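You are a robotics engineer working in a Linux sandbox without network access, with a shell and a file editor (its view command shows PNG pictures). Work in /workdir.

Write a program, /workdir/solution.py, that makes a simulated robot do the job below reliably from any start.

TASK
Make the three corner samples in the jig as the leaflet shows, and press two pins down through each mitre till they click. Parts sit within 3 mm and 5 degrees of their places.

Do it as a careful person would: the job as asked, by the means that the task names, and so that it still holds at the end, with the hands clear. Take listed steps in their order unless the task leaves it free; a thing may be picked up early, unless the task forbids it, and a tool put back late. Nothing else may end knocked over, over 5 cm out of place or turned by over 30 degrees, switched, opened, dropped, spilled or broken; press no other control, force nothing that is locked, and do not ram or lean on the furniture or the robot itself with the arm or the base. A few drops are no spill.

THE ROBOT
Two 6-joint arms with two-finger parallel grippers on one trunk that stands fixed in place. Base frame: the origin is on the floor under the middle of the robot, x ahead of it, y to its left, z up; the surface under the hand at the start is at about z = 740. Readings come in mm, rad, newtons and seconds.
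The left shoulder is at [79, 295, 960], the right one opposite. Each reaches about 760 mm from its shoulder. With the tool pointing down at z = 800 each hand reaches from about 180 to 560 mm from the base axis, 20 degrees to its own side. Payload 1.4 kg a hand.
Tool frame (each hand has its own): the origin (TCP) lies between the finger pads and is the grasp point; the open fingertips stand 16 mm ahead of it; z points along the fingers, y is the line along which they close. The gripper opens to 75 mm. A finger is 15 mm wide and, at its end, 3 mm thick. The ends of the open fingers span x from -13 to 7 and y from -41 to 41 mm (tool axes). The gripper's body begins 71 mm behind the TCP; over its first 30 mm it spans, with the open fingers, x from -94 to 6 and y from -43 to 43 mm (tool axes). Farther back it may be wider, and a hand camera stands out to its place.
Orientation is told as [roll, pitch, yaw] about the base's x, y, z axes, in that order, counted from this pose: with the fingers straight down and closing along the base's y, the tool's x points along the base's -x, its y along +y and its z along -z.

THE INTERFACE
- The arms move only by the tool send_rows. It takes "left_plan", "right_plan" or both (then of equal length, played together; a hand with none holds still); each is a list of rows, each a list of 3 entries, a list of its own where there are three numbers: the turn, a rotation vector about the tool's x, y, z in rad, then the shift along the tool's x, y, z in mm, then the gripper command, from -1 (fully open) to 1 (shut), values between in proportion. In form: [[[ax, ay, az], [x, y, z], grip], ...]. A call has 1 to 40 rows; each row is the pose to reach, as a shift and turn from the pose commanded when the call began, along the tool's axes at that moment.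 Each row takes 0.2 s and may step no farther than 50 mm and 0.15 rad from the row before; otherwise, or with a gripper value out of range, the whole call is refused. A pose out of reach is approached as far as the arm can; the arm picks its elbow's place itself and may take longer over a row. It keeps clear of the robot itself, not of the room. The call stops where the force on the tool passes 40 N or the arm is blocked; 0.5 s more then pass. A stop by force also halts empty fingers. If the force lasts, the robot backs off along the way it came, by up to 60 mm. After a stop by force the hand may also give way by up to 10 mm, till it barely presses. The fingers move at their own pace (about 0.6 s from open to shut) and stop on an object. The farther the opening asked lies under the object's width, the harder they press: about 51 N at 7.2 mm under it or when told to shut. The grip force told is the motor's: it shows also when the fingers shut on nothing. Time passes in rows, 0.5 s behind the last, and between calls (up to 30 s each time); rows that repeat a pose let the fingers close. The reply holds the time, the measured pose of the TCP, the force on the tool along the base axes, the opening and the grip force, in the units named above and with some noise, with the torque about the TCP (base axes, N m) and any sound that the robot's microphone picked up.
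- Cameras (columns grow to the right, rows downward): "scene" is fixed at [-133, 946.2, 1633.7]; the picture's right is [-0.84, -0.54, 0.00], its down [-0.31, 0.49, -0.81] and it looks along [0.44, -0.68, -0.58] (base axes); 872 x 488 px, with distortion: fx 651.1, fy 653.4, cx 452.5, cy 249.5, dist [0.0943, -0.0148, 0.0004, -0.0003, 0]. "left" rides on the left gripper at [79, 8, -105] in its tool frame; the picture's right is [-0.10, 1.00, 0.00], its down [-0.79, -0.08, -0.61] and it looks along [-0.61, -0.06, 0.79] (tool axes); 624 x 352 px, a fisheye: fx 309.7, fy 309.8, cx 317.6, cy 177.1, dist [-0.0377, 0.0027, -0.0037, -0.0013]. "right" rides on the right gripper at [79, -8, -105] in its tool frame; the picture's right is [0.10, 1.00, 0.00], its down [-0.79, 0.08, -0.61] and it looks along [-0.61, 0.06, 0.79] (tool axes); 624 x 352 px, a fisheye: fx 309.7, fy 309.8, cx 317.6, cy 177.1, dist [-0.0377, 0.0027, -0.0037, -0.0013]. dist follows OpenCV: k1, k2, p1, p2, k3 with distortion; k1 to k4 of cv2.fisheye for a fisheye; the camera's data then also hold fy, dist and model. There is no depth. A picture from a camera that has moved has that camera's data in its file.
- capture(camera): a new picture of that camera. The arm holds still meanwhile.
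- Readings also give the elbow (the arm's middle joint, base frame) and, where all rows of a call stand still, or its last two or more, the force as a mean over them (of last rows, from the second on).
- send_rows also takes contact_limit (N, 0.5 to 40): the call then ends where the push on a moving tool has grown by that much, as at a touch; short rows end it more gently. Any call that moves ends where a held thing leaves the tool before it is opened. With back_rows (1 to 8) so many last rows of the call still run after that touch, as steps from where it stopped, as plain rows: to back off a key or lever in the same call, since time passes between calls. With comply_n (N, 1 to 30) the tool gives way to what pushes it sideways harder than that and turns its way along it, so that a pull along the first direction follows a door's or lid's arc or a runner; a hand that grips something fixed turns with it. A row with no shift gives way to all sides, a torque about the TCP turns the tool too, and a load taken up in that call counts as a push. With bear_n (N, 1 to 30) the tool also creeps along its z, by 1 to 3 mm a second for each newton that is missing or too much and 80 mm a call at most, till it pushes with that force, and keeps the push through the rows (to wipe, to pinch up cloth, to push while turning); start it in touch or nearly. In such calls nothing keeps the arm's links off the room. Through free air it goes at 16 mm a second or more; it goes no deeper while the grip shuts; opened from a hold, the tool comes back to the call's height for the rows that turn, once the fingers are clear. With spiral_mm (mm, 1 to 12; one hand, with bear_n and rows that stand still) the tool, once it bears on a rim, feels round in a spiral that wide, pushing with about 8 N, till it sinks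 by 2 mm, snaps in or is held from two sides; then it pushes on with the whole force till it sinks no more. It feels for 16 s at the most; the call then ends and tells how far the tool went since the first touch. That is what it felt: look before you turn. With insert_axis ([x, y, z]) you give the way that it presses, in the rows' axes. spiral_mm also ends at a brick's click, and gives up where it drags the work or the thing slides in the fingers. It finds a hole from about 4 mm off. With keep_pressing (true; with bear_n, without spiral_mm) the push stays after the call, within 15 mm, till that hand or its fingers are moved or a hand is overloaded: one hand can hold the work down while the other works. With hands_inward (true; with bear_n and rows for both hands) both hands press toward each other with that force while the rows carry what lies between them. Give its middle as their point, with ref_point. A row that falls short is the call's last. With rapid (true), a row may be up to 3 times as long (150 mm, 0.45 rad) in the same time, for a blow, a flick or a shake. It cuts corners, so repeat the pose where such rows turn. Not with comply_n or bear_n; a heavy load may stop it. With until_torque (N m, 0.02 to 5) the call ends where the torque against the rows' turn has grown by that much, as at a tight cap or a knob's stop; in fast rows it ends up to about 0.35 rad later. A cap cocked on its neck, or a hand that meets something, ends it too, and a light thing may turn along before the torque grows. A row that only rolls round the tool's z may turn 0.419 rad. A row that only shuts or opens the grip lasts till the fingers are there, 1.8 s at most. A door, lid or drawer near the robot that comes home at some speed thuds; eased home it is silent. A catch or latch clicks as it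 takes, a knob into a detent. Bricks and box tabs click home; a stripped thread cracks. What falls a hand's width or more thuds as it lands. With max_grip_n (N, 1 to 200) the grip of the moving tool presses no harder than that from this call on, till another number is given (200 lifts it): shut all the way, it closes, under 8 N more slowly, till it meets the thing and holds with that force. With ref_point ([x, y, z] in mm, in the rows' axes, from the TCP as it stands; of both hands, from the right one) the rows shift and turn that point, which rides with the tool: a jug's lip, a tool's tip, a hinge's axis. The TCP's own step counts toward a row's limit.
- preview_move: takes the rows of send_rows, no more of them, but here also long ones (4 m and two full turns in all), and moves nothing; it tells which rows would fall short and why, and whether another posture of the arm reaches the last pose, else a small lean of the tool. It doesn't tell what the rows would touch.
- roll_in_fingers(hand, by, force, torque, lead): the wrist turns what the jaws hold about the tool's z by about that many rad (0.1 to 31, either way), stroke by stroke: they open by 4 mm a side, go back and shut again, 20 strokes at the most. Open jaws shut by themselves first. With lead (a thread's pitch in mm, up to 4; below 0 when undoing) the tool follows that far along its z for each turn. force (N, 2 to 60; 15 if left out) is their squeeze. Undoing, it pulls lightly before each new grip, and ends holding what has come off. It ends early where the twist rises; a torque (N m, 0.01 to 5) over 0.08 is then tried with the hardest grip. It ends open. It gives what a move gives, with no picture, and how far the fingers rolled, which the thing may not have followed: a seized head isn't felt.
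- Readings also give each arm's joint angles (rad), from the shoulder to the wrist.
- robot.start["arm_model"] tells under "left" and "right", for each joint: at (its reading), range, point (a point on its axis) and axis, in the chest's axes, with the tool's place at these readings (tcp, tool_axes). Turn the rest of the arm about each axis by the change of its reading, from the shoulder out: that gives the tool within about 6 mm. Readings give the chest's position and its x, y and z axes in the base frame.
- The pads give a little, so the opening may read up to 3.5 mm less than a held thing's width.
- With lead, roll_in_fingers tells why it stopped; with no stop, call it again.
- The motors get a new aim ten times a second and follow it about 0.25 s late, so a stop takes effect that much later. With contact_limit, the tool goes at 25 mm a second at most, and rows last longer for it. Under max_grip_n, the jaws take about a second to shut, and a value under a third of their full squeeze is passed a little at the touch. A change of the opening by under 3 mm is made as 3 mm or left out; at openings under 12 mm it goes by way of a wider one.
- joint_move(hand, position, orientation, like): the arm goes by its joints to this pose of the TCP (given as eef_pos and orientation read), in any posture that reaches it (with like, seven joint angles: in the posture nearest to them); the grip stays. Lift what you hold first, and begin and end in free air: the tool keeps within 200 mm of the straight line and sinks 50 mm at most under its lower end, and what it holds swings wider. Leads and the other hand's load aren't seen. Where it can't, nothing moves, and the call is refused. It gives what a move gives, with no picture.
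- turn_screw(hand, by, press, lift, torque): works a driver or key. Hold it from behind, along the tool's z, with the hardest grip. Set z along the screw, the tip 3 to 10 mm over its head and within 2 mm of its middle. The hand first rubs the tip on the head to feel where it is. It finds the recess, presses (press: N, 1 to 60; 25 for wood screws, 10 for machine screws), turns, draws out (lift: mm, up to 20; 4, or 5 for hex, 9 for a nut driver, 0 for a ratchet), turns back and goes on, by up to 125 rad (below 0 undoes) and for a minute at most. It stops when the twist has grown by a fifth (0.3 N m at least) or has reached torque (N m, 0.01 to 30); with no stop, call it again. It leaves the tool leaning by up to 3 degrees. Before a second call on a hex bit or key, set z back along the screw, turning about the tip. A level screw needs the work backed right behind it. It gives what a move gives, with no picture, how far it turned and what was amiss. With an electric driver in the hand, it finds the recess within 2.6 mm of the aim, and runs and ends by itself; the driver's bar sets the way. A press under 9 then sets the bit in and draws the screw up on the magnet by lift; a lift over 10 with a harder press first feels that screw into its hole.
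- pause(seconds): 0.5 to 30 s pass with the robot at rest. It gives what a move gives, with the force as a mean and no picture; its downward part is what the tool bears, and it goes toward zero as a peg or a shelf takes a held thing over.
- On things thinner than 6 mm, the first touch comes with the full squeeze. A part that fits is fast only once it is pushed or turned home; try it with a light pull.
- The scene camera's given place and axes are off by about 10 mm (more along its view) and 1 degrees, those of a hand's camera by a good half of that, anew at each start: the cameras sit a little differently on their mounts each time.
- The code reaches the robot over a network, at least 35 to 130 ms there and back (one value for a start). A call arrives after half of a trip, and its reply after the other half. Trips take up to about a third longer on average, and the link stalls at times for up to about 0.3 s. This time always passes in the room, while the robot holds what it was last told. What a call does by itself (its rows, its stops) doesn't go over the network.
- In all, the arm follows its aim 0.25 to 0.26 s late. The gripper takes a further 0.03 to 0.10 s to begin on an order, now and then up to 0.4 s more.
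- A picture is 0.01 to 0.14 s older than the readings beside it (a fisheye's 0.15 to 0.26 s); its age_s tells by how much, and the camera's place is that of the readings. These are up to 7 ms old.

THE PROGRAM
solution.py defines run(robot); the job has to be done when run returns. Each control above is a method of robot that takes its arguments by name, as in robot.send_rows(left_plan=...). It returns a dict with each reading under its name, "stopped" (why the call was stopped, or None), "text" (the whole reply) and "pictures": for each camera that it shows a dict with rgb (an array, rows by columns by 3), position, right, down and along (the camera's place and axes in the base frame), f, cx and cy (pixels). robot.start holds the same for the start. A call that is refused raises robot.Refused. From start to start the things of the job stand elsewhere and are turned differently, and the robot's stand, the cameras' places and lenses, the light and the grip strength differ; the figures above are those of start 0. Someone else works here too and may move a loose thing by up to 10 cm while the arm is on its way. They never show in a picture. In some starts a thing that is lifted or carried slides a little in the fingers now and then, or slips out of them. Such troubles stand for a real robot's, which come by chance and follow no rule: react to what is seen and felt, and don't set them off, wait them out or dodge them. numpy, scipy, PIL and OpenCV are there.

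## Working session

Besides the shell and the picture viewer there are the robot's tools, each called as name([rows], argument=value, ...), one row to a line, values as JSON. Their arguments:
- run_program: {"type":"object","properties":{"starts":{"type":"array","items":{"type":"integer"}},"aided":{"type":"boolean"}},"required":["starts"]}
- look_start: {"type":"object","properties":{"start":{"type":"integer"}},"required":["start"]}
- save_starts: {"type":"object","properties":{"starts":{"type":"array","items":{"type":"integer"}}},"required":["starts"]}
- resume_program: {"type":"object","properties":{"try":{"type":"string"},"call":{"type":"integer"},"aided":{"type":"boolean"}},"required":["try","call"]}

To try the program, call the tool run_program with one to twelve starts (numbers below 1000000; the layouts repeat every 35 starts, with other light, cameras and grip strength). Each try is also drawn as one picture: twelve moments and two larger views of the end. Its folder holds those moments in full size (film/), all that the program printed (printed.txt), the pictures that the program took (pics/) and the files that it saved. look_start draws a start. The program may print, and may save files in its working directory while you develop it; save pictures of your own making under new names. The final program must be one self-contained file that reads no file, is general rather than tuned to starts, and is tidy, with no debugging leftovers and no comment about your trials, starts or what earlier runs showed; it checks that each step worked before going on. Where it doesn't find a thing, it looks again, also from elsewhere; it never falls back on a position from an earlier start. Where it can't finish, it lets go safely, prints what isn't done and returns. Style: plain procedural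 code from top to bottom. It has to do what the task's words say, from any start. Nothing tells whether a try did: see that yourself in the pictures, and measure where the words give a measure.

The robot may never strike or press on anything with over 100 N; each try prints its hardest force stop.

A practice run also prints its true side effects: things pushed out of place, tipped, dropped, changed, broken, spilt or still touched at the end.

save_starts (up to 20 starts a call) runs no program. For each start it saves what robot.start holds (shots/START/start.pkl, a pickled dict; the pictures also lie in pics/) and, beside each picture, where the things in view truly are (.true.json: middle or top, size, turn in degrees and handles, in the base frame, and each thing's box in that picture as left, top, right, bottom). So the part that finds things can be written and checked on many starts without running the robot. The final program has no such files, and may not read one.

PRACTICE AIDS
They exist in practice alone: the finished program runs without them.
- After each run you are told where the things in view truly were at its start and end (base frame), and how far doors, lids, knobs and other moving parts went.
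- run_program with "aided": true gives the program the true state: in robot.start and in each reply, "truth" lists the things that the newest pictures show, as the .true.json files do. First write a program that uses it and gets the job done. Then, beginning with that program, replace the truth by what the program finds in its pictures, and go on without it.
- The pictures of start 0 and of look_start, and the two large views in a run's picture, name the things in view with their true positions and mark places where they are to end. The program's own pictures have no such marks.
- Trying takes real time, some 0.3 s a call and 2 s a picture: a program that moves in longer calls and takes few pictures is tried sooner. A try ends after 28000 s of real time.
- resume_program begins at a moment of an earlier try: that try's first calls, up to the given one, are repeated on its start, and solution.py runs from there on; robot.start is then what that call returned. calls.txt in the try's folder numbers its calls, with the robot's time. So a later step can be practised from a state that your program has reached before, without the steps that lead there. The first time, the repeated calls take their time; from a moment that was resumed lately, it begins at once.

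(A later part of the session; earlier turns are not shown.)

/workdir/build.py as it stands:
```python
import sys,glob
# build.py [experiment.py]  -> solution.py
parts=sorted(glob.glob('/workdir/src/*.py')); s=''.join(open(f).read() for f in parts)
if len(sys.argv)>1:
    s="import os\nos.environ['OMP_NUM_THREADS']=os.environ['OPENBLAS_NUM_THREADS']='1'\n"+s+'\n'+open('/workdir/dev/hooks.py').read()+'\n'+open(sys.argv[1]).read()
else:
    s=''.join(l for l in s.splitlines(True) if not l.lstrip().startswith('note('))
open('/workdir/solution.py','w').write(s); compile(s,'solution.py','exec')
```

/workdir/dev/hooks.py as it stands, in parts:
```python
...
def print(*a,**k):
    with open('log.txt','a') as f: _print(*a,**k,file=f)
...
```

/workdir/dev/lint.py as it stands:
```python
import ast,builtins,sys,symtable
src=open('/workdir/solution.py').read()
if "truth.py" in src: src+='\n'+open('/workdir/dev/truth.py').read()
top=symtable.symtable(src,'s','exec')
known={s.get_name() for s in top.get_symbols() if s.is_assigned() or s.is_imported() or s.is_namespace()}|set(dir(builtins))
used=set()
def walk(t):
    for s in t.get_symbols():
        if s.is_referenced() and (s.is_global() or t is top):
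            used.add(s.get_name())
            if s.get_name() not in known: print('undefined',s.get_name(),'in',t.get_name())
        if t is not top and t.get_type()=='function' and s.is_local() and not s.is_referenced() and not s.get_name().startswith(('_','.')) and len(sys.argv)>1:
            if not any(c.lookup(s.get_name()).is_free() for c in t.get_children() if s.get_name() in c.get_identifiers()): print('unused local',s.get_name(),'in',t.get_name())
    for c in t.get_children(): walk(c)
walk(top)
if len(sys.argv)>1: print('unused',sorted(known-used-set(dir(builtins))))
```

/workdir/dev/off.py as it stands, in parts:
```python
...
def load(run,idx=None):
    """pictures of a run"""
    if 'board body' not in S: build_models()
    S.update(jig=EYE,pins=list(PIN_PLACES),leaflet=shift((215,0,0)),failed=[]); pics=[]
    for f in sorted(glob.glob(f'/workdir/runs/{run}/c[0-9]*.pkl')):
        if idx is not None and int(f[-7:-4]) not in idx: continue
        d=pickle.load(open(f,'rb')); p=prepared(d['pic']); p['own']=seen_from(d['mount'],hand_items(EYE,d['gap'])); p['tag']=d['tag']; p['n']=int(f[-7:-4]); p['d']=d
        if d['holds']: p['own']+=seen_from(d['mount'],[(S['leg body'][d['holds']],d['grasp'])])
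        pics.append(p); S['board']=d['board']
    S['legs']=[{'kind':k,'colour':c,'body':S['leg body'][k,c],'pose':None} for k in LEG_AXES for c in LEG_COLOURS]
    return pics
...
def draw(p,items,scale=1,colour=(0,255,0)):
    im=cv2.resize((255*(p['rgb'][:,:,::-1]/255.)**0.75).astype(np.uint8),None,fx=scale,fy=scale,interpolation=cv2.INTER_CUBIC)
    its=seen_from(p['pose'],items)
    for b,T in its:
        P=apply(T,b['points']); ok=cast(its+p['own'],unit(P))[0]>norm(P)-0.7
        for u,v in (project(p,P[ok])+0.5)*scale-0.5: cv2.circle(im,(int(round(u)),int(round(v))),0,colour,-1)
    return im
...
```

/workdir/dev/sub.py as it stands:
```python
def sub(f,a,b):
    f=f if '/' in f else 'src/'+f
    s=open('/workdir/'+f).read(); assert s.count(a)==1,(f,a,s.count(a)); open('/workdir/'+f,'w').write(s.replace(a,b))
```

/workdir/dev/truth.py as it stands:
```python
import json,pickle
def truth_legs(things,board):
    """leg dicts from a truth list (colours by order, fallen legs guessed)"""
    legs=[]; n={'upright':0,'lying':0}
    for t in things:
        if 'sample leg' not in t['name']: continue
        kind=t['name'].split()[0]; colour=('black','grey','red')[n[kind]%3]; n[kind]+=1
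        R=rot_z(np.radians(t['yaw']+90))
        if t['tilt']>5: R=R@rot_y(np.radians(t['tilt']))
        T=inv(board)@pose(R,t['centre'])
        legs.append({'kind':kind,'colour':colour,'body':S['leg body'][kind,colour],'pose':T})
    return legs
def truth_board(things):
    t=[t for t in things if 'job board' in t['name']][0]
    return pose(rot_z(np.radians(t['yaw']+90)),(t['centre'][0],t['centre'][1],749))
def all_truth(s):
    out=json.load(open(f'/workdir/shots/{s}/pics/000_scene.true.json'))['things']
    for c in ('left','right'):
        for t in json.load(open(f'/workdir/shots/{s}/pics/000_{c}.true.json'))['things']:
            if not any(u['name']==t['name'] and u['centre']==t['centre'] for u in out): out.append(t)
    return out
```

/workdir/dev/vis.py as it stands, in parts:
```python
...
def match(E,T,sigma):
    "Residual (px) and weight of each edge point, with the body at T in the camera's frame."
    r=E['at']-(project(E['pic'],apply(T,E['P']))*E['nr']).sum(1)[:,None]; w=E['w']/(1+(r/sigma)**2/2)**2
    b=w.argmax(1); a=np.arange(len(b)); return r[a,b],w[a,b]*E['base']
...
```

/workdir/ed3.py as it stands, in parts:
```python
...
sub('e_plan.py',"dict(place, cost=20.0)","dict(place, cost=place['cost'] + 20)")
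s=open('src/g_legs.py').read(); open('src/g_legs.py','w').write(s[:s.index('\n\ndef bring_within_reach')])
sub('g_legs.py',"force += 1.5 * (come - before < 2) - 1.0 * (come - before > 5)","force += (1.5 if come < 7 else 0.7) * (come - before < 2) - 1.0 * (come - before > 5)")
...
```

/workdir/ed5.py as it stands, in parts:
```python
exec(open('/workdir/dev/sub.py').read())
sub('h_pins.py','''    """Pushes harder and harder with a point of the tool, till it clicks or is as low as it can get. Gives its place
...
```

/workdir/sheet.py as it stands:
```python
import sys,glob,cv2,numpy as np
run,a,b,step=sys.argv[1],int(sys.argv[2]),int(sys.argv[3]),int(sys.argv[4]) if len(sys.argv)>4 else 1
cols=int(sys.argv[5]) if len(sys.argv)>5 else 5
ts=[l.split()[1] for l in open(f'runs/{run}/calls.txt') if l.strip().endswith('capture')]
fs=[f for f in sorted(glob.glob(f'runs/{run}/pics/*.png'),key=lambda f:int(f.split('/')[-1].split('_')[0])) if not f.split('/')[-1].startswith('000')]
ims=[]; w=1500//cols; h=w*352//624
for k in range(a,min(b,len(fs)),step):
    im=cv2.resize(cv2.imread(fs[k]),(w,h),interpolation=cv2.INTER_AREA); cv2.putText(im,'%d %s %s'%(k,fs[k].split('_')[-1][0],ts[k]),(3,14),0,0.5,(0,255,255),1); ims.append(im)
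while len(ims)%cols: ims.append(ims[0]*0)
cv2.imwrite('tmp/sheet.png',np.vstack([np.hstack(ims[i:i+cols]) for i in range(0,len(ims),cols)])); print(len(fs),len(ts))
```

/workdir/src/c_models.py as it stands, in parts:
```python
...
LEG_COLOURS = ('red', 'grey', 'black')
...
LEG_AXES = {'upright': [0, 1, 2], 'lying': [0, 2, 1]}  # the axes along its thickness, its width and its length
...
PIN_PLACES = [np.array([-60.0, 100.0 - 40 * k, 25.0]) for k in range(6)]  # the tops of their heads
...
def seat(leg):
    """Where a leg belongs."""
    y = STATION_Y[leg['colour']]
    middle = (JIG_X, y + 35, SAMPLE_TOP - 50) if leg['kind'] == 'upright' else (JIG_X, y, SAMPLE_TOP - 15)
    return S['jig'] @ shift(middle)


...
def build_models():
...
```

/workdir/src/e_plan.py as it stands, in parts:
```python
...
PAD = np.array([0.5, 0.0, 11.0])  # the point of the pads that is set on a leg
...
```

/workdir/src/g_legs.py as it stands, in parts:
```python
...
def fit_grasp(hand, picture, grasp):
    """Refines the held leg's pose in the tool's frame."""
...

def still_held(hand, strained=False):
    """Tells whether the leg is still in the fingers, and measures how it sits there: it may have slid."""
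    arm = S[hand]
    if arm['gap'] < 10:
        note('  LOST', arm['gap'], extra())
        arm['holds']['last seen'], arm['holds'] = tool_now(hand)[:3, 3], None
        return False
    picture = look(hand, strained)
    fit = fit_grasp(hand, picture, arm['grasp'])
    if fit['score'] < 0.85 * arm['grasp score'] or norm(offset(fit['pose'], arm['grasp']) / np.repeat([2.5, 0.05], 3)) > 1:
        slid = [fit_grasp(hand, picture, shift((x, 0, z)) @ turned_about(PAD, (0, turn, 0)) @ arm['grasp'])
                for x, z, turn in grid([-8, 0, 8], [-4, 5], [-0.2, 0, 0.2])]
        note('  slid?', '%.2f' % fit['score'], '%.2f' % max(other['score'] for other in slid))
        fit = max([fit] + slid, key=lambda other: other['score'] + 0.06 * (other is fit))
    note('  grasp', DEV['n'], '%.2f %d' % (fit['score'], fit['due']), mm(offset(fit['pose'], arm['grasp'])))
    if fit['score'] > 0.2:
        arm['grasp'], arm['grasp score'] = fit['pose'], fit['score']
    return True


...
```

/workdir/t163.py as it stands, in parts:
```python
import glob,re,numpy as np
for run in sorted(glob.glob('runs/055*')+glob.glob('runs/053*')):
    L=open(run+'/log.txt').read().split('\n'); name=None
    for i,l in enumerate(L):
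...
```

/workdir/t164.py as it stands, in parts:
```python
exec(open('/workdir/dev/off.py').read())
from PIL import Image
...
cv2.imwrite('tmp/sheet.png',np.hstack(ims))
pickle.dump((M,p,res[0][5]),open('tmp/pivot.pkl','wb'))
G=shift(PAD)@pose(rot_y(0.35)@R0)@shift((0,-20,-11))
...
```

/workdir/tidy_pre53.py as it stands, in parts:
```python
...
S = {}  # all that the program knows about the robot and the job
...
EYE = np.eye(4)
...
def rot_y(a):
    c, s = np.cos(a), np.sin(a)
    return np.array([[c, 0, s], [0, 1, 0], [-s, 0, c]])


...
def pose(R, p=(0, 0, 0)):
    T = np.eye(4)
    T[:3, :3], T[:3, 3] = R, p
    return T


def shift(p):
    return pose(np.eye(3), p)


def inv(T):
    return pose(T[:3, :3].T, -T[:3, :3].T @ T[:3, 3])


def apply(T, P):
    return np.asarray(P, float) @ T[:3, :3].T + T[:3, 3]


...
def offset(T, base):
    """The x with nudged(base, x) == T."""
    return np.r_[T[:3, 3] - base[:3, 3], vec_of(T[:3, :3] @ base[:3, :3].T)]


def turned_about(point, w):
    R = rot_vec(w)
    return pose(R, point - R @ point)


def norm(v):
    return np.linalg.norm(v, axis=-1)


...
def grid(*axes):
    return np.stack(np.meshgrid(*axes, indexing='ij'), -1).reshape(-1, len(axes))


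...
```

View /workdir/tmp/sheet.png

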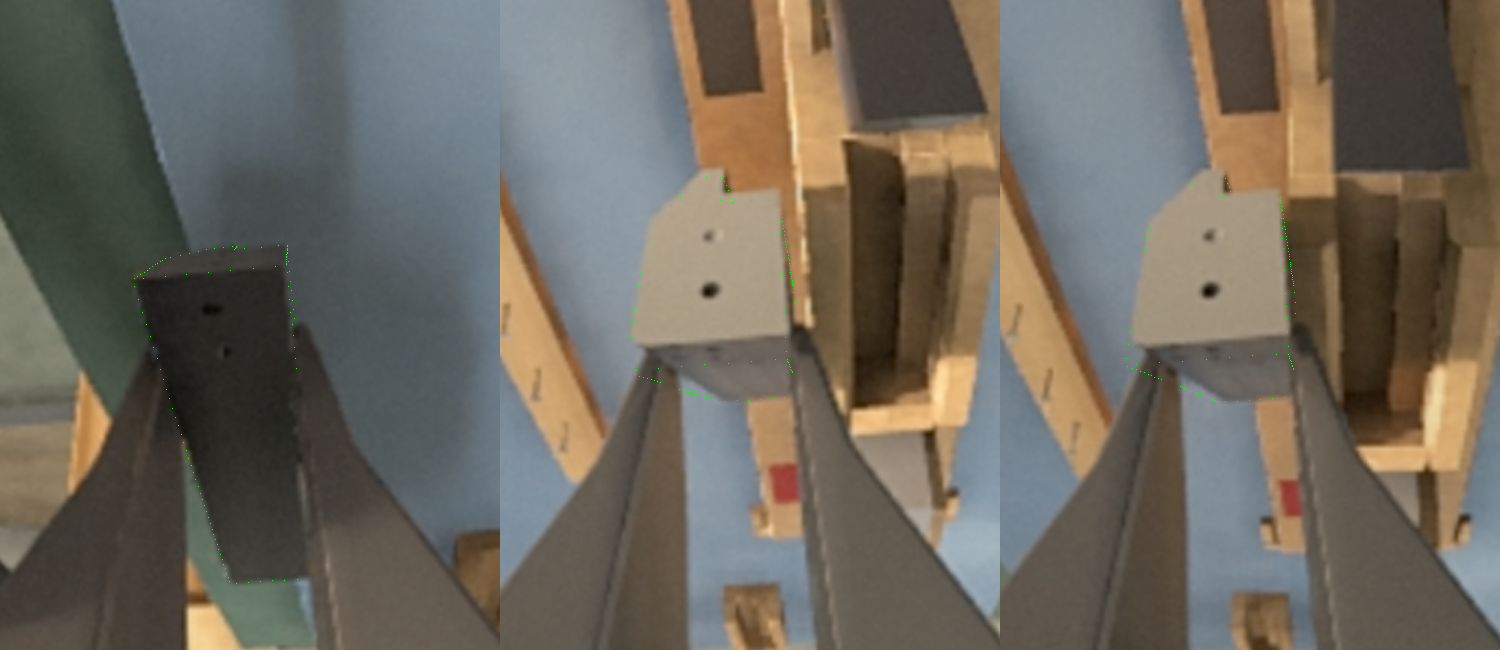

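```bash
cd /workdir && cat > t165.py <<'EOF'
exec(open('/workdir/dev/off.py').read())
import re
hand='left'
def search(hand,p,G,xs,zs,ts):
    return sorted([dict(fit_grasp(hand,p,shift((x,0,z))@turned_about(PAD,(0,t,0))@G),at=(x,z,t)) for x,z,t in grid(xs,zs,ts)],key=lambda f:-f['score'])
def report(tag,hand,p,G,truth=None):
    t=time.time(); own=fit_grasp(hand,p,G); nar=search(hand,p,G,[-8,0,8],[-4,5],[-0.2,0,0.2])[0]; wide=search(hand,p,G,[-14,-7,0,7,14],[-3,4,11],[-0.9,-0.7,-0.5,-0.3,0,0.3,0.5,0.7,0.9])
    def d(f):
        x=offset(f['pose'],G); e=''
        if truth is not None: e=' err %.1f'%min(norm(apply(p['tool'],f['pose'][:3,3])-c) for c in truth)
        return '%.2f/%d [%.0f %.0f %.2f]%s'%(f['score'],f['due'],x[0],x[2],x[4],e)
    print(tag,'own',d(own),'| narrow',d(nar),'| wide',d(wide[0]),'|',d(wide[1]),'%.0fs'%(time.time()-t),flush=True); return wide[0]
if sys.argv[1]=='0':
    build_models(); S.update(jig=EYE,pins=list(PIN_PLACES),leaflet=shift((215,0,0)),failed=[])
    S['legs']=[{'kind':k,'colour':c,'body':S['leg body'][k,c],'pose':None} for k in LEG_AXES for c in LEG_COLOURS]
    for l in S['legs'][:5]: l['pose']=seat(l)
    M,p,_=pickle.load(open('tmp/pivot.pkl','rb')); S['left']=dict(mount=M,gap=17,holds=S['legs'][5])
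    G=shift(PAD)@pose(rot_y(0.35)@np.array([[0,1,0],[1,0,0],[0,0,-1.]]))@shift((0,-20,-11))
    f=report('3029',hand,p,G); print(apply(inv(f['pose']),PAD)); cv2.imwrite('tmp/sheet.png',draw(p,[(S['legs'][5]['body'],p['pose']@inv(M)@f['pose'])],3)[150:800,700:1200])
todo=[]
for run in sorted(glob.glob('runs/055*')+glob.glob('runs/053*')):
    for l in open(run+'/log.txt'):
        m=re.match(r'  grasp (\d+) ([\d.]+)',l)
        if m and float(m[2])<0.3: todo.append((run,int(m[1]),m[2]))
for run,n,sc in todo[int(sys.argv[1])::2]:
    p=load(run[5:],[n])[0]; d=p['d']; hand=d['hand']
    for l,(k,c,T) in zip(S['legs'],d['legs']): l['pose']=T
    leg=[l for l in S['legs'] if (l['kind'],l['colour'])==d['holds']][0]; S[hand]=dict(mount=d['mount'],gap=d['gap'],holds=leg)
    th=[pickle.load(open(f,'rb'))['truth'] for f in sorted(glob.glob(run+'/c0[0-3]*.pkl'))]; th=[t for t in th if t and any('board' in u['name'] for u in t)]
    jig=[t for t in d['truth'] if 'jig' in t['name']]; B=inv(truth_board(th[0])); sh=(apply(B,jig[0]['centre'])-(60,0,49))*(1,1,0) if jig else 0
    report('%s %d %s %s'%(run[5:],n,d['holds'],sc),hand,p,d['grasp'],[apply(B,t['centre'])-sh for t in d['truth'] if leg['kind'] in t['name']] or None)
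EOF
(timeout 560 python t165.py 0 > tmp/a.txt 2>&1 & timeout 560 python t165.py 1 > tmp/b.txt 2>&1; wait); cat tmp/a.txt tmp/b.txt
```

```text
3029 own 0.06/61 [-0 -0 0.02] | narrow 0.18/66 [11 7 0.28] | wide 0.61/45 [15 9 0.48] | 0.59/47 [14 9 0.48] 3s
[ 0.   19.66 17.3 ]
053_start491 84 ('lying', 'black') 0.27 own 0.27/37 [0 -1 -0.00] err 1.7 | narrow 0.28/36 [1 -3 -0.01] err 3.8 | wide 0.34/17 [29 16 0.69] err 33.5 | 0.28/36 [1 -2 -0.01] err 3.4 3s
053_start496 17 ('upright', 'red') 0.29 own 0.29/73 [-1 0 0.00] err 1.4 | narrow 0.29/79 [-4 2 -0.00] err 4.3 | wide 0.30/77 [-3 2 -0.00] err 3.8 | 0.27/56 [-7 -4 -0.71] err 7.3 2s
053_start503 30 ('upright', 'grey') 0.26 own 0.26/90 [0 0 0.01] err 0.5 | narrow 0.28/87 [0 1 0.01] err 0.3 | wide 0.27/88 [0 1 0.01] err 0.3 | 0.27/96 [1 -2 -0.01] err 2.7 3s
053_start503 50 ('upright', 'grey') 0.29 own 0.29/30 [-0 0 -0.02] err 2.9 | narrow 0.30/48 [-5 5 0.04] err 9.3 | wide 0.30/29 [-0 3 -0.02] err 4.4 | 0.28/34 [-1 -2 -0.02] err 3.6 2s
053_start519 37 ('upright', 'red') 0.27 own 0.27/72 [0 -0 0.00] err 2.5 | narrow 0.30/87 [-4 5 -0.04] err 6.0 | wide 0.29/87 [-3 4 -0.03] err 5.2 | 0.28/85 [-1 2 -0.01] err 2.7 3s
053_start519 71 ('lying', 'grey') 0.13 own 0.05/59 [2 -1 0.02] err 8.9 | narrow 0.13/60 [-0 7 0.01] err 8.0 | wide 0.15/59 [-2 10 0.01] err 9.5 | 0.14/59 [-5 12 -0.02] err 11.8 2s
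053_start521 30 ('upright', 'grey') 0.15 own 0.15/53 [-1 2 -0.03] err 3.3 | narrow 0.17/38 [-7 5 0.04] err 8.8 | wide 0.18/35 [22 13 0.52] err 25.0 | 0.17/39 [-6 4 0.04] err 7.9 2s
053_start521 63 ('lying', 'red') 0.28 own 0.21/124 [-1 1 -0.01] err 2.8 | narrow 0.28/119 [8 5 0.00] err 11.1 | wide 0.30/113 [12 4 0.01] err 13.8 | 0.29/112 [12 4 0.00] err 13.9 2s
055_start537 36 ('upright', 'grey') 0.28 own 0.28/58 [0 -0 -0.00] err 0.6 | narrow 0.28/44 [7 5 -0.00] err 9.7 | wide 0.28/58 [0 -0 -0.01] err 0.8 | 0.27/54 [3 -2 -0.01] err 3.6 2s
055_start539 77 ('lying', 'red') 0.28 own 0.28/86 [-0 1 -0.00] err 1.5 | narrow 0.31/87 [-0 1 0.00] err 1.8 | wide 0.32/88 [0 2 0.02] err 2.3 | 0.30/86 [-0 1 0.00] err 1.7 3s
055_start543 24 ('upright', 'red') 0.13 own 0.13/72 [2 3 -0.03] err 7.0 | narrow 0.15/71 [-7 7 -0.22] err 12.1 | wide 0.19/46 [-8 16 0.65] err 14.3 | 0.18/59 [-4 15 0.49] err 10.6 3s
055_start543 26 ('upright', 'red') 0.14 own 0.06/69 [-0 1 -0.01] err 9.3 | narrow 0.14/67 [9 6 0.21] err 4.0 | wide 0.21/64 [5 16 0.68] err 9.0 | 0.19/55 [-3 14 0.68] err 11.8 3s
055_start556 31 ('upright', 'grey') 0.18 own 0.18/42 [0 -1 0.02] err 5.3 | narrow 0.21/33 [6 9 0.22] err 10.9 | wide 0.21/33 [10 11 0.31] err 15.0 | 0.19/45 [1 -3 0.01] err 7.0 2s
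055_start572 28 ('upright', 'grey') 0.26 own 0.26/104 [-1 -0 0.01] err 4.0 | narrow 0.26/106 [-1 0 0.02] err 3.9 | wide 0.26/106 [-1 0 0.02] err 3.9 | 0.25/104 [-1 -0 0.01] err 4.1 3s
055_start574 60 ('lying', 'red') 0.23 own 0.23/77 [-0 -0 -0.00] err 4.7 | narrow 0.21/74 [-0 -1 -0.00] err 5.0 | wide 0.21/77 [-1 1 -0.01] err 4.5 | 0.21/76 [-0 -1 -0.00] err 4.9 3s
055_start574 90 ('lying', 'grey') 0.09 own 0.09/78 [1 -0 -0.01] err 19.8 | narrow 0.12/82 [-11 2 -0.21] err 11.4 | wide 0.18/86 [-5 28 -0.90] err 37.1 | 0.16/60 [-1 27 -0.53] err 37.8 2s
055_start574 100 ('lying', 'grey') 0.24 own 0.24/61 [-0 0 0.01] err 15.5 | narrow 0.26/50 [-7 -4 -0.01] err 23.2 | wide 0.27/33 [-12 2 0.28] err 27.4 | 0.26/54 [-7 -3 -0.00] err 22.9 2s
055_start576 70 ('lying', 'black') 0.29 own 0.29/68 [2 2 0.06] err 1.3 | narrow 0.29/72 [4 -1 0.04] err 5.0 | wide 0.28/68 [3 1 0.05] err 2.8 | 0.28/70 [3 -0 0.05] err 3.9 2s
053_start493 38 ('upright', 'grey') 0.28 own 0.28/67 [-3 -3 0.01] err 4.7 | narrow 0.31/60 [-2 -4 -0.01] err 4.3 | wide 0.31/61 [-3 -3 -0.00] err 4.4 | 0.31/63 [-4 -3 -0.02] err 5.6 2s
053_start496 18 ('upright', 'red') 0.29 own 0.29/79 [0 -0 -0.00] err 1.4 | narrow 0.29/79 [1 -1 -0.00] err 0.8 | wide 0.29/77 [-2 2 -0.01] err 4.0 | 0.29/78 [-1 1 -0.00] err 2.4 2s
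053_start503 35 ('upright', 'grey') 0.26 own 0.26/110 [-1 0 -0.00] err 1.3 | narrow 0.27/109 [-1 1 0.01] err 2.0 | wide 0.27/109 [-1 1 0.00] err 1.9 | 0.25/107 [-1 -0 -0.00] err 1.0 3s
053_start508 95 ('lying', 'grey') 0.29 own 0.29/81 [-1 1 0.00] err 5.7 | narrow 0.32/76 [-3 3 -0.00] err 7.2 | wide 0.32/76 [-2 3 -0.00] err 6.8 | 0.31/75 [-1 1 0.00] err 5.9 2s
053_start519 38 ('upright', 'red') 0.28 own 0.28/38 [0 -0 -0.00] err 2.1 | narrow 0.29/39 [2 -2 0.02] err 3.7 | wide 0.29/39 [1 -2 0.01] err 3.2 | 0.26/47 [3 -4 0.03] err 5.9 3s
053_start519 72 ('lying', 'grey') 0.23 own 0.23/70 [4 -1 -0.01] err 7.4 | narrow 0.22/70 [4 -2 -0.01] err 7.9 | wide 0.22/70 [4 -2 -0.01] err 7.8 | 0.19/67 [-2 9 0.01] err 11.2 2s
053_start521 31 ('upright', 'grey') 0.14 own 0.14/47 [1 1 0.01] err 3.2 | narrow 0.16/29 [6 9 0.21] err 9.9 | wide 0.16/51 [-6 11 -0.01] err 11.6 | 0.15/69 [-9 -20 -0.49] err 23.7 2s
055_start537 28 ('upright', 'grey') 0.26 own 0.26/107 [1 -0 0.01] err 1.2 | narrow 0.26/109 [1 -0 0.00] err 1.3 | wide 0.27/109 [1 -0 0.01] err 1.3 | 0.26/113 [2 -1 -0.01] err 1.7 2s
055_start537 54 ('lying', 'red') 0.28 own 0.28/116 [0 -0 0.01] err 3.1 | narrow 0.28/116 [0 -1 0.01] err 3.0 | wide 0.28/116 [0 -1 0.01] err 3.0 | 0.28/117 [0 -0 0.01] err 3.2 2s
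055_start543 23 ('upright', 'red') 0.13 own 0.13/72 [1 4 -0.03] err 6.9 | narrow 0.18/80 [11 -4 0.04] err 15.9 | wide 0.31/46 [-9 15 0.67] err 13.7 | 0.28/63 [1 13 0.51] err 4.7 2s
055_start543 25 ('upright', 'red') 0.12 own 0.06/69 [-0 2 -0.00] err 9.2 | narrow 0.12/66 [9 7 0.19] err 4.7 | wide 0.18/46 [-9 15 0.66] err 16.8 | 0.17/64 [4 15 0.48] err 7.7 2s
055_start556 30 ('upright', 'grey') 0.13 own 0.13/42 [-0 -0 0.01] err 5.0 | narrow 0.14/44 [1 -3 0.01] err 7.2 | wide 0.17/74 [5 3 -0.03] err 9.0 | 0.15/29 [10 13 0.50] err 16.6 2s
055_start561 41 ('upright', 'grey') 0.24 own 0.24/88 [-4 2 -0.00] err 1.5 | narrow 0.24/81 [-4 3 -0.02] err 0.8 | wide 0.25/82 [-4 3 -0.01] err 0.7 | 0.24/88 [-4 2 -0.00] err 1.0 2s
055_start572 36 ('upright', 'grey') 0.28 own 0.28/37 [-1 0 -0.01] err 0.8 | narrow 0.28/42 [-5 5 0.18] err 6.3 | wide 0.33/48 [-3 3 0.03] err 3.9 | 0.29/39 [-2 2 -0.01] err 2.2 2s
055_start574 89 ('lying', 'grey') 0.11 own 0.11/66 [1 -1 0.01] err 16.1 | narrow 0.11/69 [1 -3 0.02] err 15.2 | wide 0.15/125 [7 -26 0.86] err 27.5 | 0.15/113 [-15 -13 0.76] err 8.5 2s
055_start574 99 ('lying', 'grey') 0.26 own 0.26/59 [-0 0 0.01] err 16.2 | narrow 0.27/51 [-7 -4 0.00] err 24.1 | wide 0.28/52 [-7 -3 0.00] err 23.8 | 0.26/64 [6 4 0.01] err 9.3 2s
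055_start576 33 ('upright', 'grey') 0.29 own 0.29/50 [-0 0 0.01] err 1.3 | narrow 0.32/24 [-6 -4 -0.01] err 8.4 | wide 0.31/49 [0 -1 -0.00] err 1.5 | 0.30/23 [-6 -4 -0.00] err 8.1 2s
```

View /workdir/tmp/sheet.png

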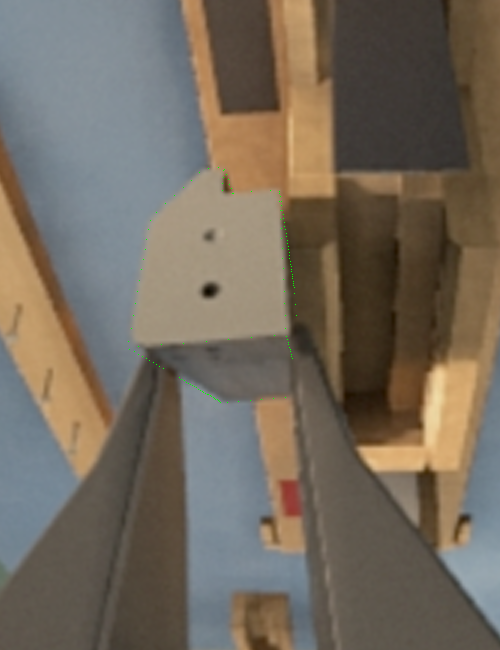

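```bash
cd /workdir && cat > ed6.py <<'EOF'
exec(open('/workdir/dev/sub.py').read())
sub('g_legs.py','''def still_held(hand, strained=False):
''','''def fit_slid_grasp(hand, picture, slides):
    """The best fit of a held leg that may have slid by any of these steps: across and along the fingers, and in turn."""
    grasps = [shift((x, 0, z)) @ turned_about(PAD, (0, turn, 0)) @ S[hand]['grasp'] for x, z, turn in slides]
    return max((fit_grasp(hand, picture, grasp) for grasp in grasps), key=lambda fit: fit['score'])


def still_held(hand, strained=False):
''')
sub('g_legs.py','''        slid = [fit_grasp(hand, picture, shift((x, 0, z)) @ turned_about(PAD, (0, turn, 0)) @ arm['grasp'])
                for x, z, turn in grid([-8, 0, 8], [-4, 5], [-0.2, 0, 0.2])]
        note('  slid?', '%.2f' % fit['score'], '%.2f' % max(other['score'] for other in slid))
        fit = max([fit] + slid, key=lambda other: other['score'] + 0.06 * (other is fit))
''','''        slid = fit_slid_grasp(hand, picture, grid([-8, 0, 8], [-4, 5], [-0.2, 0, 0.2]))
        note('  slid?', '%.2f' % fit['score'], '%.2f' % slid['score'])
        fit = slid if slid['score'] > fit['score'] + 0.06 else fit
    if fit['score'] < 0.25:
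        swung = fit_slid_grasp(hand, picture, grid([-14, -7, 0, 7, 14], [-3, 4, 11], [-0.9, -0.7, -0.5, -0.3, 0, 0.3, 0.5, 0.7, 0.9]))
        note('  swung?', '%.2f' % swung['score'])
        fit = swung if swung['score'] > 0.4 else fit
''')
EOF
python ed6.py && mkdir -p src_bak58 && cp src/* src_bak58/ && python build.py && python dev/lint.py; cp solution.py tidy_058.py; diff tidy_057.py solution.py
cat > t166.py <<'EOF'
exec(open('/workdir/dev/off.py').read())
def mm(x): return np.round(x*[1,1,1,1e3,1e3,1e3],1)
note=print
build_models(); S.update(jig=EYE,pins=list(PIN_PLACES),leaflet=shift((215,0,0)),failed=[])
S['legs']=[{'kind':k,'colour':c,'body':S['leg body'][k,c],'pose':None} for k in LEG_AXES for c in LEG_COLOURS]
for l in S['legs'][:5]: l['pose']=seat(l)
M,p,_=pickle.load(open('tmp/pivot.pkl','rb'))
G=shift(PAD)@pose(rot_y(0.35)@np.array([[0,1,0],[1,0,0],[0,0,-1.]]))@shift((0,-20,-11))
S['left']={'mount':M,'gap':17,'holds':S['legs'][5],'grasp':G,'grasp score':0.45}
look=lambda *a: p
print(still_held('left'),S['left']['grasp score'])
EOF
python t166.py; python build.py; cmp solution.py tidy_058.py
```

```text
1609a1610,1615
> def fit_slid_grasp(hand, picture, slides):
>     """The best fit of a held leg that may have slid by any of these steps: across and along the fingers, and in turn."""
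>     grasps = [shift((x, 0, z)) @ turned_about(PAD, (0, turn, 0)) @ S[hand]['grasp'] for x, z, turn in slides]
>     return max((fit_grasp(hand, picture, grasp) for grasp in grasps), key=lambda fit: fit['score'])
> 
> 
1619,1621c1625,1629
<         slid = [fit_grasp(hand, picture, shift((x, 0, z)) @ turned_about(PAD, (0, turn, 0)) @ arm['grasp'])
<                 for x, z, turn in grid([-8, 0, 8], [-4, 5], [-0.2, 0, 0.2])]
<         fit = max([fit] + slid, key=lambda other: other['score'] + 0.06 * (other is fit))
---
>         slid = fit_slid_grasp(hand, picture, grid([-8, 0, 8], [-4, 5], [-0.2, 0, 0.2]))
>         fit = slid if slid['score'] > fit['score'] + 0.06 else fit
>     if fit['score'] < 0.25:
>         swung = fit_slid_grasp(hand, picture, grid([-14, -7, 0, 7, 14], [-3, 4, 11], [-0.9, -0.7, -0.5, -0.3, 0, 0.3, 0.5, 0.7, 0.9]))
>         fit = swung if swung['score'] > 0.4 else fit
  slid? 0.06 0.18
  swung? 0.61
  grasp 0 0.61 45 [ 14.5  -0.    9.    1.  481.3  -2.5]
True 0.6135264753342776
```

run_program(starts=[3048,3049,3050,3051,3052,3053,3054,3055,3056,3057,3058,3059])

```text
start 3048: the program ran to its end; ended at 1095 s after 882 calls; force stops 0; side effects: none; picture: runs/058_start3048/film.png
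truly, at the start (base frame, mm): upright sample leg middle [438.0, 243.0, 799.0], turned 161.0 degrees; lying sample leg middle [399.0, -464.0, 764.0], turned 98.0 degrees; upright sample leg middle [680.0, 213.0, 799.0], turned -102.0 degrees; lying sample leg middle [376.0, -330.0, 764.0], turned -33.0 degrees; upright sample leg middle [562.0, 206.0, 799.0], turned 130.0 degrees; lying sample leg middle [527.0, -373.0, 764.0], turned 148.0 degrees; corner sample job board middle [530.0, -132.0, 757.0], turned -90.0 degrees; pinning jig middle [590.0, -132.0, 798.0], turned -90.0 degrees; keepsake button middle [383.0, 388.0, 750.0], turned -90.0 degrees
truly, at the end (base frame, mm): upright sample leg middle [569.0, 26.0, 811.0], turned -90.0 degrees; lying sample leg middle [569.0, -9.0, 846.0], turned -91.0 degrees; upright sample leg middle [568.0, -99.0, 811.0], turned -90.0 degrees; lying sample leg middle [569.0, -134.0, 846.0], turned -90.0 degrees; upright sample leg middle [568.0, -223.0, 811.0], turned -90.0 degrees; lying sample leg middle [569.0, -259.0, 846.0], turned -90.0 degrees; keepsake button middle [383.0, 388.0, 750.0], turned -90.0 degrees; keepsake plate middle [383.0, 488.0, 750.0], turned -90.0 degrees; peg holder middle [383.0, 448.0, 744.0], turned -90.0 degrees
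All three samples are made and pinned.

start 3049: the program ran to its end; ended at 1145 s after 876 calls; force stops 0; side effects: none; picture: runs/058_start3049/film.png
truly, at the start (base frame, mm): upright sample leg middle [690.0, 340.0, 799.0], turned -32.0 degrees; lying sample leg middle [674.0, -303.0, 764.0], turned 57.0 degrees; upright sample leg middle [432.0, 244.0, 799.0], turned 105.0 degrees; lying sample leg middle [393.0, 124.0, 764.0], turned 49.0 degrees; upright sample leg middle [445.0, 485.0, 799.0], turned 111.0 degrees; lying sample leg middle [680.0, -184.0, 764.0], turned -98.0 degrees; corner sample job board middle [530.0, 68.0, 757.0], turned -90.0 degrees; pinning jig middle [590.0, 68.0, 798.0], turned -90.0 degrees; keepsake button middle [383.0, 588.0, 750.0], turned -90.0 degrees
truly, at the end (base frame, mm): upright sample leg middle [564.0, 228.0, 811.0], turned -90.0 degrees; lying sample leg middle [565.0, 193.0, 846.0], turned -90.0 degrees; upright sample leg middle [565.0, 103.0, 811.0], turned -90.0 degrees; lying sample leg middle [565.0, 68.0, 846.0], turned -90.0 degrees; upright sample leg middle [565.0, -22.0, 811.0], turned -90.0 degrees; lying sample leg middle [565.0, -57.0, 846.0], turned -90.0 degrees; keepsake button middle [383.0, 588.0, 750.0], turned -90.0 degrees; peg holder middle [383.0, 648.0, 744.0], turned -90.0 degrees; keepsake plate middle [383.0, 688.0, 750.0], turned -90.0 degrees
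All three samples are made and pinned.

start 3050: the program ran to its end; ended at 4831 s after 2126 calls; force stops 0; side effects: none; picture: runs/058_start3050/film.png
truly, at the start (base frame, mm): upright sample leg middle [391.0, 330.0, 799.0], turned -85.0 degrees; lying sample leg middle [287.0, -26.0, 764.0], turned 120.0 degrees; upright sample leg middle [267.0, 296.0, 799.0], turned 176.0 degrees; lying sample leg middle [280.0, 125.0, 764.0], turned 142.0 degrees; upright sample leg middle [330.0, 487.0, 799.0], turned -54.0 degrees; lying sample leg middle [297.0, -124.0, 764.0], turned -6.0 degrees; corner sample job board middle [430.0, 68.0, 757.0], turned -90.0 degrees; pinning jig middle [490.0, 68.0, 798.0], turned -90.0 degrees; keepsake button middle [283.0, 588.0, 750.0], turned -90.0 degrees; peg holder middle [283.0, 648.0, 744.0], turned -90.0 degrees
truly, at the end (base frame, mm): upright sample leg middle [491.0, 229.0, 811.0], turned -90.0 degrees; lying sample leg middle [491.0, 194.0, 846.0], turned -90.0 degrees; upright sample leg middle [491.0, 104.0, 811.0], turned -90.0 degrees; lying sample leg middle [491.0, 69.0, 846.0], turned -90.0 degrees; upright sample leg middle [492.0, -56.0, 850.0], turned 179.0 degrees; lying sample leg middle [492.0, -20.0, 811.0], turned -91.0 degrees; corner pin middle [491.0, 237.0, 850.0], turned -146.0 degrees; corner pin middle [370.0, 8.0, 761.0], turned -90.0 degrees; corner pin middle [370.0, -32.0, 761.0], turned -90.0 degrees; keepsake button middle [283.0, 588.0, 750.0], turned -90.0 degrees; peg holder middle [283.0, 648.0, 744.0], turned -90.0 degrees
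Not done: the red lying leg is not in the jig; the red sample's outer pin is not home; the red sample's inner pin is not home.

start 3051: the program ran to its end; ended at 1189 s after 1002 calls; force stops 0; side effects: none; picture: runs/058_start3051/film.png
truly, at the start (base frame, mm): upright sample leg middle [468.0, 328.0, 799.0], turned -123.0 degrees; lying sample leg middle [390.0, -160.0, 764.0], turned -5.0 degrees; upright sample leg middle [691.0, 377.0, 799.0], turned 160.0 degrees; lying sample leg middle [436.0, 47.0, 764.0], turned 88.0 degrees; upright sample leg middle [454.0, 403.0, 799.0], turned 126.0 degrees; lying sample leg middle [367.0, -81.0, 764.0], turned 50.0 degrees; corner sample job board middle [530.0, 18.0, 757.0], turned -90.0 degrees; pinning jig middle [590.0, 18.0, 798.0], turned -90.0 degrees
truly, at the end (base frame, mm): upright sample leg middle [554.0, 177.0, 811.0], turned -90.0 degrees; lying sample leg middle [555.0, 141.0, 846.0], turned -89.0 degrees; upright sample leg middle [555.0, 52.0, 811.0], turned -90.0 degrees; lying sample leg middle [556.0, 16.0, 846.0], turned -90.0 degrees; upright sample leg middle [556.0, -73.0, 811.0], turned -89.0 degrees; lying sample leg middle [557.0, -109.0, 846.0], turned -89.0 degrees; keepsake button middle [383.0, 538.0, 750.0], turned -90.0 degrees; peg holder middle [383.0, 598.0, 744.0], turned -90.0 degrees
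All three samples are made and pinned.

start 3052: the program ran to its end; ended at 1121 s after 860 calls; force stops 0; side effects: none; picture: runs/058_start3052/film.png
truly, at the start (base frame, mm): upright sample leg middle [397.0, 283.0, 799.0], turned -171.0 degrees; lying sample leg middle [628.0, -58.0, 764.0], turned 101.0 degrees; upright sample leg middle [615.0, 188.0, 799.0], turned 90.0 degrees; lying sample leg middle [350.0, -57.0, 764.0], turned 138.0 degrees; upright sample leg middle [638.0, 143.0, 799.0], turned 116.0 degrees; lying sample leg middle [345.0, -265.0, 764.0], turned 104.0 degrees; corner sample job board middle [480.0, 18.0, 757.0], turned -90.0 degrees; pinning jig middle [540.0, 18.0, 798.0], turned -90.0 degrees; keepsake button middle [333.0, 538.0, 750.0], turned -90.0 degrees; peg holder middle [333.0, 598.0, 744.0], turned -90.0 degrees
truly, at the end (base frame, mm): upright sample leg middle [539.0, 178.0, 811.0], turned -90.0 degrees; lying sample leg middle [539.0, 143.0, 846.0], turned -90.0 degrees; upright sample leg middle [539.0, 53.0, 811.0], turned -90.0 degrees; lying sample leg middle [540.0, 18.0, 846.0], turned -90.0 degrees; upright sample leg middle [540.0, -72.0, 811.0], turned -90.0 degrees; lying sample leg middle [540.0, -107.0, 846.0], turned -90.0 degrees; corner pin middle [539.0, 186.0, 849.0], turned -62.0 degrees; keepsake button middle [333.0, 538.0, 750.0], turned -90.0 degrees; peg holder middle [333.0, 598.0, 744.0], turned -90.0 degrees; keepsake plate middle [333.0, 638.0, 750.0], turned -90.0 degrees
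All three samples are made and pinned.

start 3053: the program ran to its end; ended at 1234 s after 997 calls; force stops 0; side effects: none; picture: runs/058_start3053/film.png
truly, at the start (base frame, mm): upright sample leg middle [360.0, 413.0, 799.0], turned -13.0 degrees; lying sample leg middle [327.0, -280.0, 764.0], turned -106.0 degrees; upright sample leg middle [457.0, 240.0, 799.0], turned 117.0 degrees; lying sample leg middle [447.0, -306.0, 764.0], turned -53.0 degrees; upright sample leg middle [453.0, 307.0, 799.0], turned 81.0 degrees; lying sample leg middle [584.0, -174.0, 758.0], turned 31.0 degrees; corner sample job board middle [480.0, 68.0, 757.0], turned -90.0 degrees; pinning jig middle [540.0, 68.0, 798.0], turned -90.0 degrees; keepsake button middle [333.0, 588.0, 750.0], turned -90.0 degrees
truly, at the end (base frame, mm): upright sample leg middle [539.0, 228.0, 811.0], turned -90.0 degrees; lying sample leg middle [540.0, 193.0, 846.0], turned -90.0 degrees; upright sample leg middle [540.0, 103.0, 811.0], turned -90.0 degrees; lying sample leg middle [540.0, 68.0, 846.0], turned -90.0 degrees; upright sample leg middle [540.0, -22.0, 811.0], turned -90.0 degrees; lying sample leg middle [540.0, -57.0, 846.0], turned -90.0 degrees; keepsake button middle [333.0, 588.0, 750.0], turned -90.0 degrees; peg holder middle [333.0, 648.0, 744.0], turned -90.0 degrees
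All three samples are made and pinned.

start 3054: the program ran to its end; ended at 1597 s after 1241 calls; force stops 0; side effects: none; picture: runs/058_start3054/film.png
truly, at the start (base frame, mm): upright sample leg middle [467.0, 183.0, 799.0], turned -117.0 degrees; lying sample leg middle [351.0, -216.0, 764.0], turned -8.0 degrees; upright sample leg middle [319.0, 204.0, 799.0], turned 146.0 degrees; lying sample leg middle [633.0, -429.0, 764.0], turned -7.0 degrees; upright sample leg middle [304.0, 84.0, 790.0], turned 53.0 degrees; lying sample leg middle [633.0, -273.0, 764.0], turned 96.0 degrees; corner sample job board middle [480.0, -82.0, 757.0], turned -90.0 degrees; pinning jig middle [540.0, -82.0, 798.0], turned -90.0 degrees; keepsake button middle [333.0, 438.0, 750.0], turned -90.0 degrees
truly, at the end (base frame, mm): upright sample leg middle [540.0, 78.0, 811.0], turned -90.0 degrees; lying sample leg middle [540.0, 43.0, 846.0], turned -90.0 degrees; upright sample leg middle [540.0, -47.0, 811.0], turned -90.0 degrees; lying sample leg middle [540.0, -82.0, 846.0], turned -90.0 degrees; upright sample leg middle [540.0, -172.0, 811.0], turned -90.0 degrees; lying sample leg middle [540.0, -208.0, 846.0], turned -90.0 degrees; corner pin middle [539.0, 86.0, 850.0], turned -94.0 degrees
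All three samples are made and pinned.

start 3055: the program ran to its end; ended at 1075 s after 820 calls; force stops 0; side effects: none; picture: runs/058_start3055/film.png
truly, at the start (base frame, mm): upright sample leg middle [374.0, 430.0, 799.0], turned -37.0 degrees; lying sample leg middle [518.0, -283.0, 764.0], turned -86.0 degrees; upright sample leg middle [605.0, 369.0, 799.0], turned -108.0 degrees; lying sample leg middle [322.0, -36.0, 764.0], turned 100.0 degrees; upright sample leg middle [627.0, 324.0, 799.0], turned 21.0 degrees; lying sample leg middle [632.0, 36.0, 764.0], turned 67.0 degrees; corner sample job board middle [480.0, 68.0, 757.0], turned -90.0 degrees; pinning jig middle [540.0, 68.0, 798.0], turned -90.0 degrees; keepsake button middle [333.0, 588.0, 750.0], turned -90.0 degrees
truly, at the end (base frame, mm): upright sample leg middle [540.0, 228.0, 811.0], turned -90.0 degrees; lying sample leg middle [540.0, 193.0, 846.0], turned -90.0 degrees; upright sample leg middle [540.0, 103.0, 811.0], turned -90.0 degrees; lying sample leg middle [540.0, 68.0, 846.0], turned -90.0 degrees; upright sample leg middle [540.0, -22.0, 811.0], turned -90.0 degrees; lying sample leg middle [540.0, -57.0, 846.0], turned -91.0 degrees; corner pin middle [540.0, 236.0, 849.0], turned -90.0 degrees; keepsake button middle [333.0, 588.0, 750.0], turned -90.0 degrees; peg holder middle [333.0, 648.0, 744.0], turned -90.0 degrees; keepsake plate middle [333.0, 688.0, 750.0], turned -90.0 degrees
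All three samples are made and pinned.

start 3056: the program ran to its end; ended at 1117 s after 843 calls; force stops 0; side effects: none; picture: runs/058_start3056/film.png
truly, at the start (base frame, mm): upright sample leg middle [463.0, 343.0, 799.0], turned 99.0 degrees; lying sample leg middle [695.0, -407.0, 764.0], turned 126.0 degrees; upright sample leg middle [681.0, 368.0, 799.0], turned -108.0 degrees; lying sample leg middle [408.0, -239.0, 764.0], turned -95.0 degrees; upright sample leg middle [398.0, 196.0, 799.0], turned 106.0 degrees; lying sample leg middle [406.0, -97.0, 764.0], turned 79.0 degrees; keepsake button middle [383.0, 488.0, 750.0], turned -90.0 degrees; peg holder middle [383.0, 548.0, 744.0], turned -90.0 degrees; keepsake plate middle [383.0, 588.0, 750.0], turned -90.0 degrees; corner sample job board middle [530.0, -32.0, 757.0], turned -90.0 degrees; pinning jig middle [590.0, -32.0, 798.0], turned -90.0 degrees
truly, at the end (base frame, mm): upright sample leg middle [559.0, 130.0, 811.0], turned -90.0 degrees; lying sample leg middle [559.0, 95.0, 846.0], turned -90.0 degrees; upright sample leg middle [559.0, 5.0, 811.0], turned -90.0 degrees; lying sample leg middle [559.0, -30.0, 846.0], turned -90.0 degrees; upright sample leg middle [559.0, -120.0, 811.0], turned -90.0 degrees; lying sample leg middle [559.0, -155.0, 846.0], turned -90.0 degrees; corner pin middle [559.0, 138.0, 849.0], turned 37.0 degrees; keepsake button middle [383.0, 488.0, 750.0], turned -90.0 degrees; peg holder middle [383.0, 548.0, 744.0], turned -90.0 degrees; keepsake plate middle [383.0, 588.0, 750.0], turned -90.0 degrees
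All three samples are made and pinned.

start 3057: the program ran to its end; ended at 1565 s after 1166 calls; force stops 0; side effects: none; picture: runs/058_start3057/film.png
truly, at the start (base frame, mm): upright sample leg middle [538.0, 242.0, 799.0], turned -17.0 degrees; lying sample leg middle [709.0, -327.0, 764.0], turned -77.0 degrees; upright sample leg middle [568.0, 84.0, 799.0], turned 64.0 degrees; lying sample leg middle [444.0, -26.0, 764.0], turned 179.0 degrees; upright sample leg middle [428.0, 106.0, 799.0], turned -90.0 degrees; lying sample leg middle [552.0, -224.0, 764.0], turned -84.0 degrees; keepsake button middle [433.0, 488.0, 750.0], turned -90.0 degrees; corner sample job board middle [580.0, -32.0, 757.0], turned -90.0 degrees
truly, at the end (base frame, mm): upright sample leg middle [606.0, 126.0, 811.0], turned -92.0 degrees; lying sample leg middle [606.0, 91.0, 846.0], turned -91.0 degrees; upright sample leg middle [604.0, 1.0, 811.0], turned -92.0 degrees; lying sample leg middle [603.0, -34.0, 846.0], turned -92.0 degrees; upright sample leg middle [601.0, -124.0, 811.0], turned -91.0 degrees; lying sample leg middle [600.0, -159.0, 846.0], turned -91.0 degrees; keepsake button middle [433.0, 488.0, 750.0], turned -90.0 degrees; peg holder middle [433.0, 548.0, 744.0], turned -90.0 degrees; keepsake plate middle [433.0, 588.0, 750.0], turned -90.0 degrees
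All three samples are made and pinned.

start 3058: the program ran to its end; ended at 1561 s after 1145 calls; force stops 0; side effects: none; picture: runs/058_start3058/film.png
truly, at the start (base frame, mm): upright sample leg middle [355.0, 168.0, 790.0], turned 72.0 degrees; lying sample leg middle [338.0, -374.0, 749.0], turned -125.0 degrees; upright sample leg middle [540.0, 55.0, 799.0], turned 115.0 degrees; lying sample leg middle [396.0, -117.0, 764.0], turned 133.0 degrees; upright sample leg middle [485.0, 62.0, 799.0], turned 95.0 degrees; lying sample leg middle [591.0, -413.0, 764.0], turned 16.0 degrees; corner sample job board middle [530.0, -182.0, 757.0], turned -90.0 degrees; pinning jig middle [590.0, -182.0, 798.0], turned -90.0 degrees; keepsake button middle [383.0, 338.0, 750.0], turned -90.0 degrees
truly, at the end (base frame, mm): upright sample leg middle [565.0, -22.0, 811.0], turned -90.0 degrees; lying sample leg middle [565.0, -57.0, 846.0], turned -90.0 degrees; upright sample leg middle [566.0, -147.0, 811.0], turned -90.0 degrees; lying sample leg middle [567.0, -182.0, 846.0], turned -90.0 degrees; upright sample leg middle [568.0, -272.0, 811.0], turned -89.0 degrees; lying sample leg middle [568.0, -308.0, 846.0], turned -90.0 degrees; corner sample job board middle [506.0, -183.0, 757.0], turned -89.0 degrees
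All three samples are made and pinned.

start 3059: the program ran to its end; ended at 2445 s after 1654 calls; force stops 0; side effects: none; picture: runs/058_start3059/film.png
truly, at the start (base frame, mm): upright sample leg middle [527.0, 347.0, 799.0], turned 3.0 degrees; lying sample leg middle [467.0, 84.0, 764.0], turned 57.0 degrees; upright sample leg middle [730.0, 469.0, 799.0], turned -141.0 degrees; lying sample leg middle [534.0, -309.0, 764.0], turned 88.0 degrees; upright sample leg middle [581.0, 398.0, 799.0], turned 38.0 degrees; lying sample leg middle [509.0, -130.0, 764.0], turned -89.0 degrees; corner sample job board middle [580.0, 68.0, 757.0], turned -90.0 degrees; pinning jig middle [640.0, 68.0, 798.0], turned -90.0 degrees
truly, at the end (base frame, mm): upright sample leg middle [599.0, 231.0, 811.0], turned -90.0 degrees; lying sample leg middle [600.0, 196.0, 846.0], turned -89.0 degrees; upright sample leg middle [601.0, 106.0, 811.0], turned -90.0 degrees; lying sample leg middle [602.0, 71.0, 846.0], turned -90.0 degrees; upright sample leg middle [603.0, -19.0, 811.0], turned -89.0 degrees; lying sample leg middle [603.0, -54.0, 846.0], turned -89.0 degrees; keepsake button middle [433.0, 588.0, 750.0], turned -90.0 degrees; peg holder middle [433.0, 648.0, 744.0], turned -90.0 degrees; keepsake plate middle [433.0, 688.0, 750.0], turned -90.0 degrees
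Not done: the black sample's inner pin is not home.
```

```bash
cd /workdir; python sheet.py 058_start3050 10 70 2 6
```

```text
525 525
```

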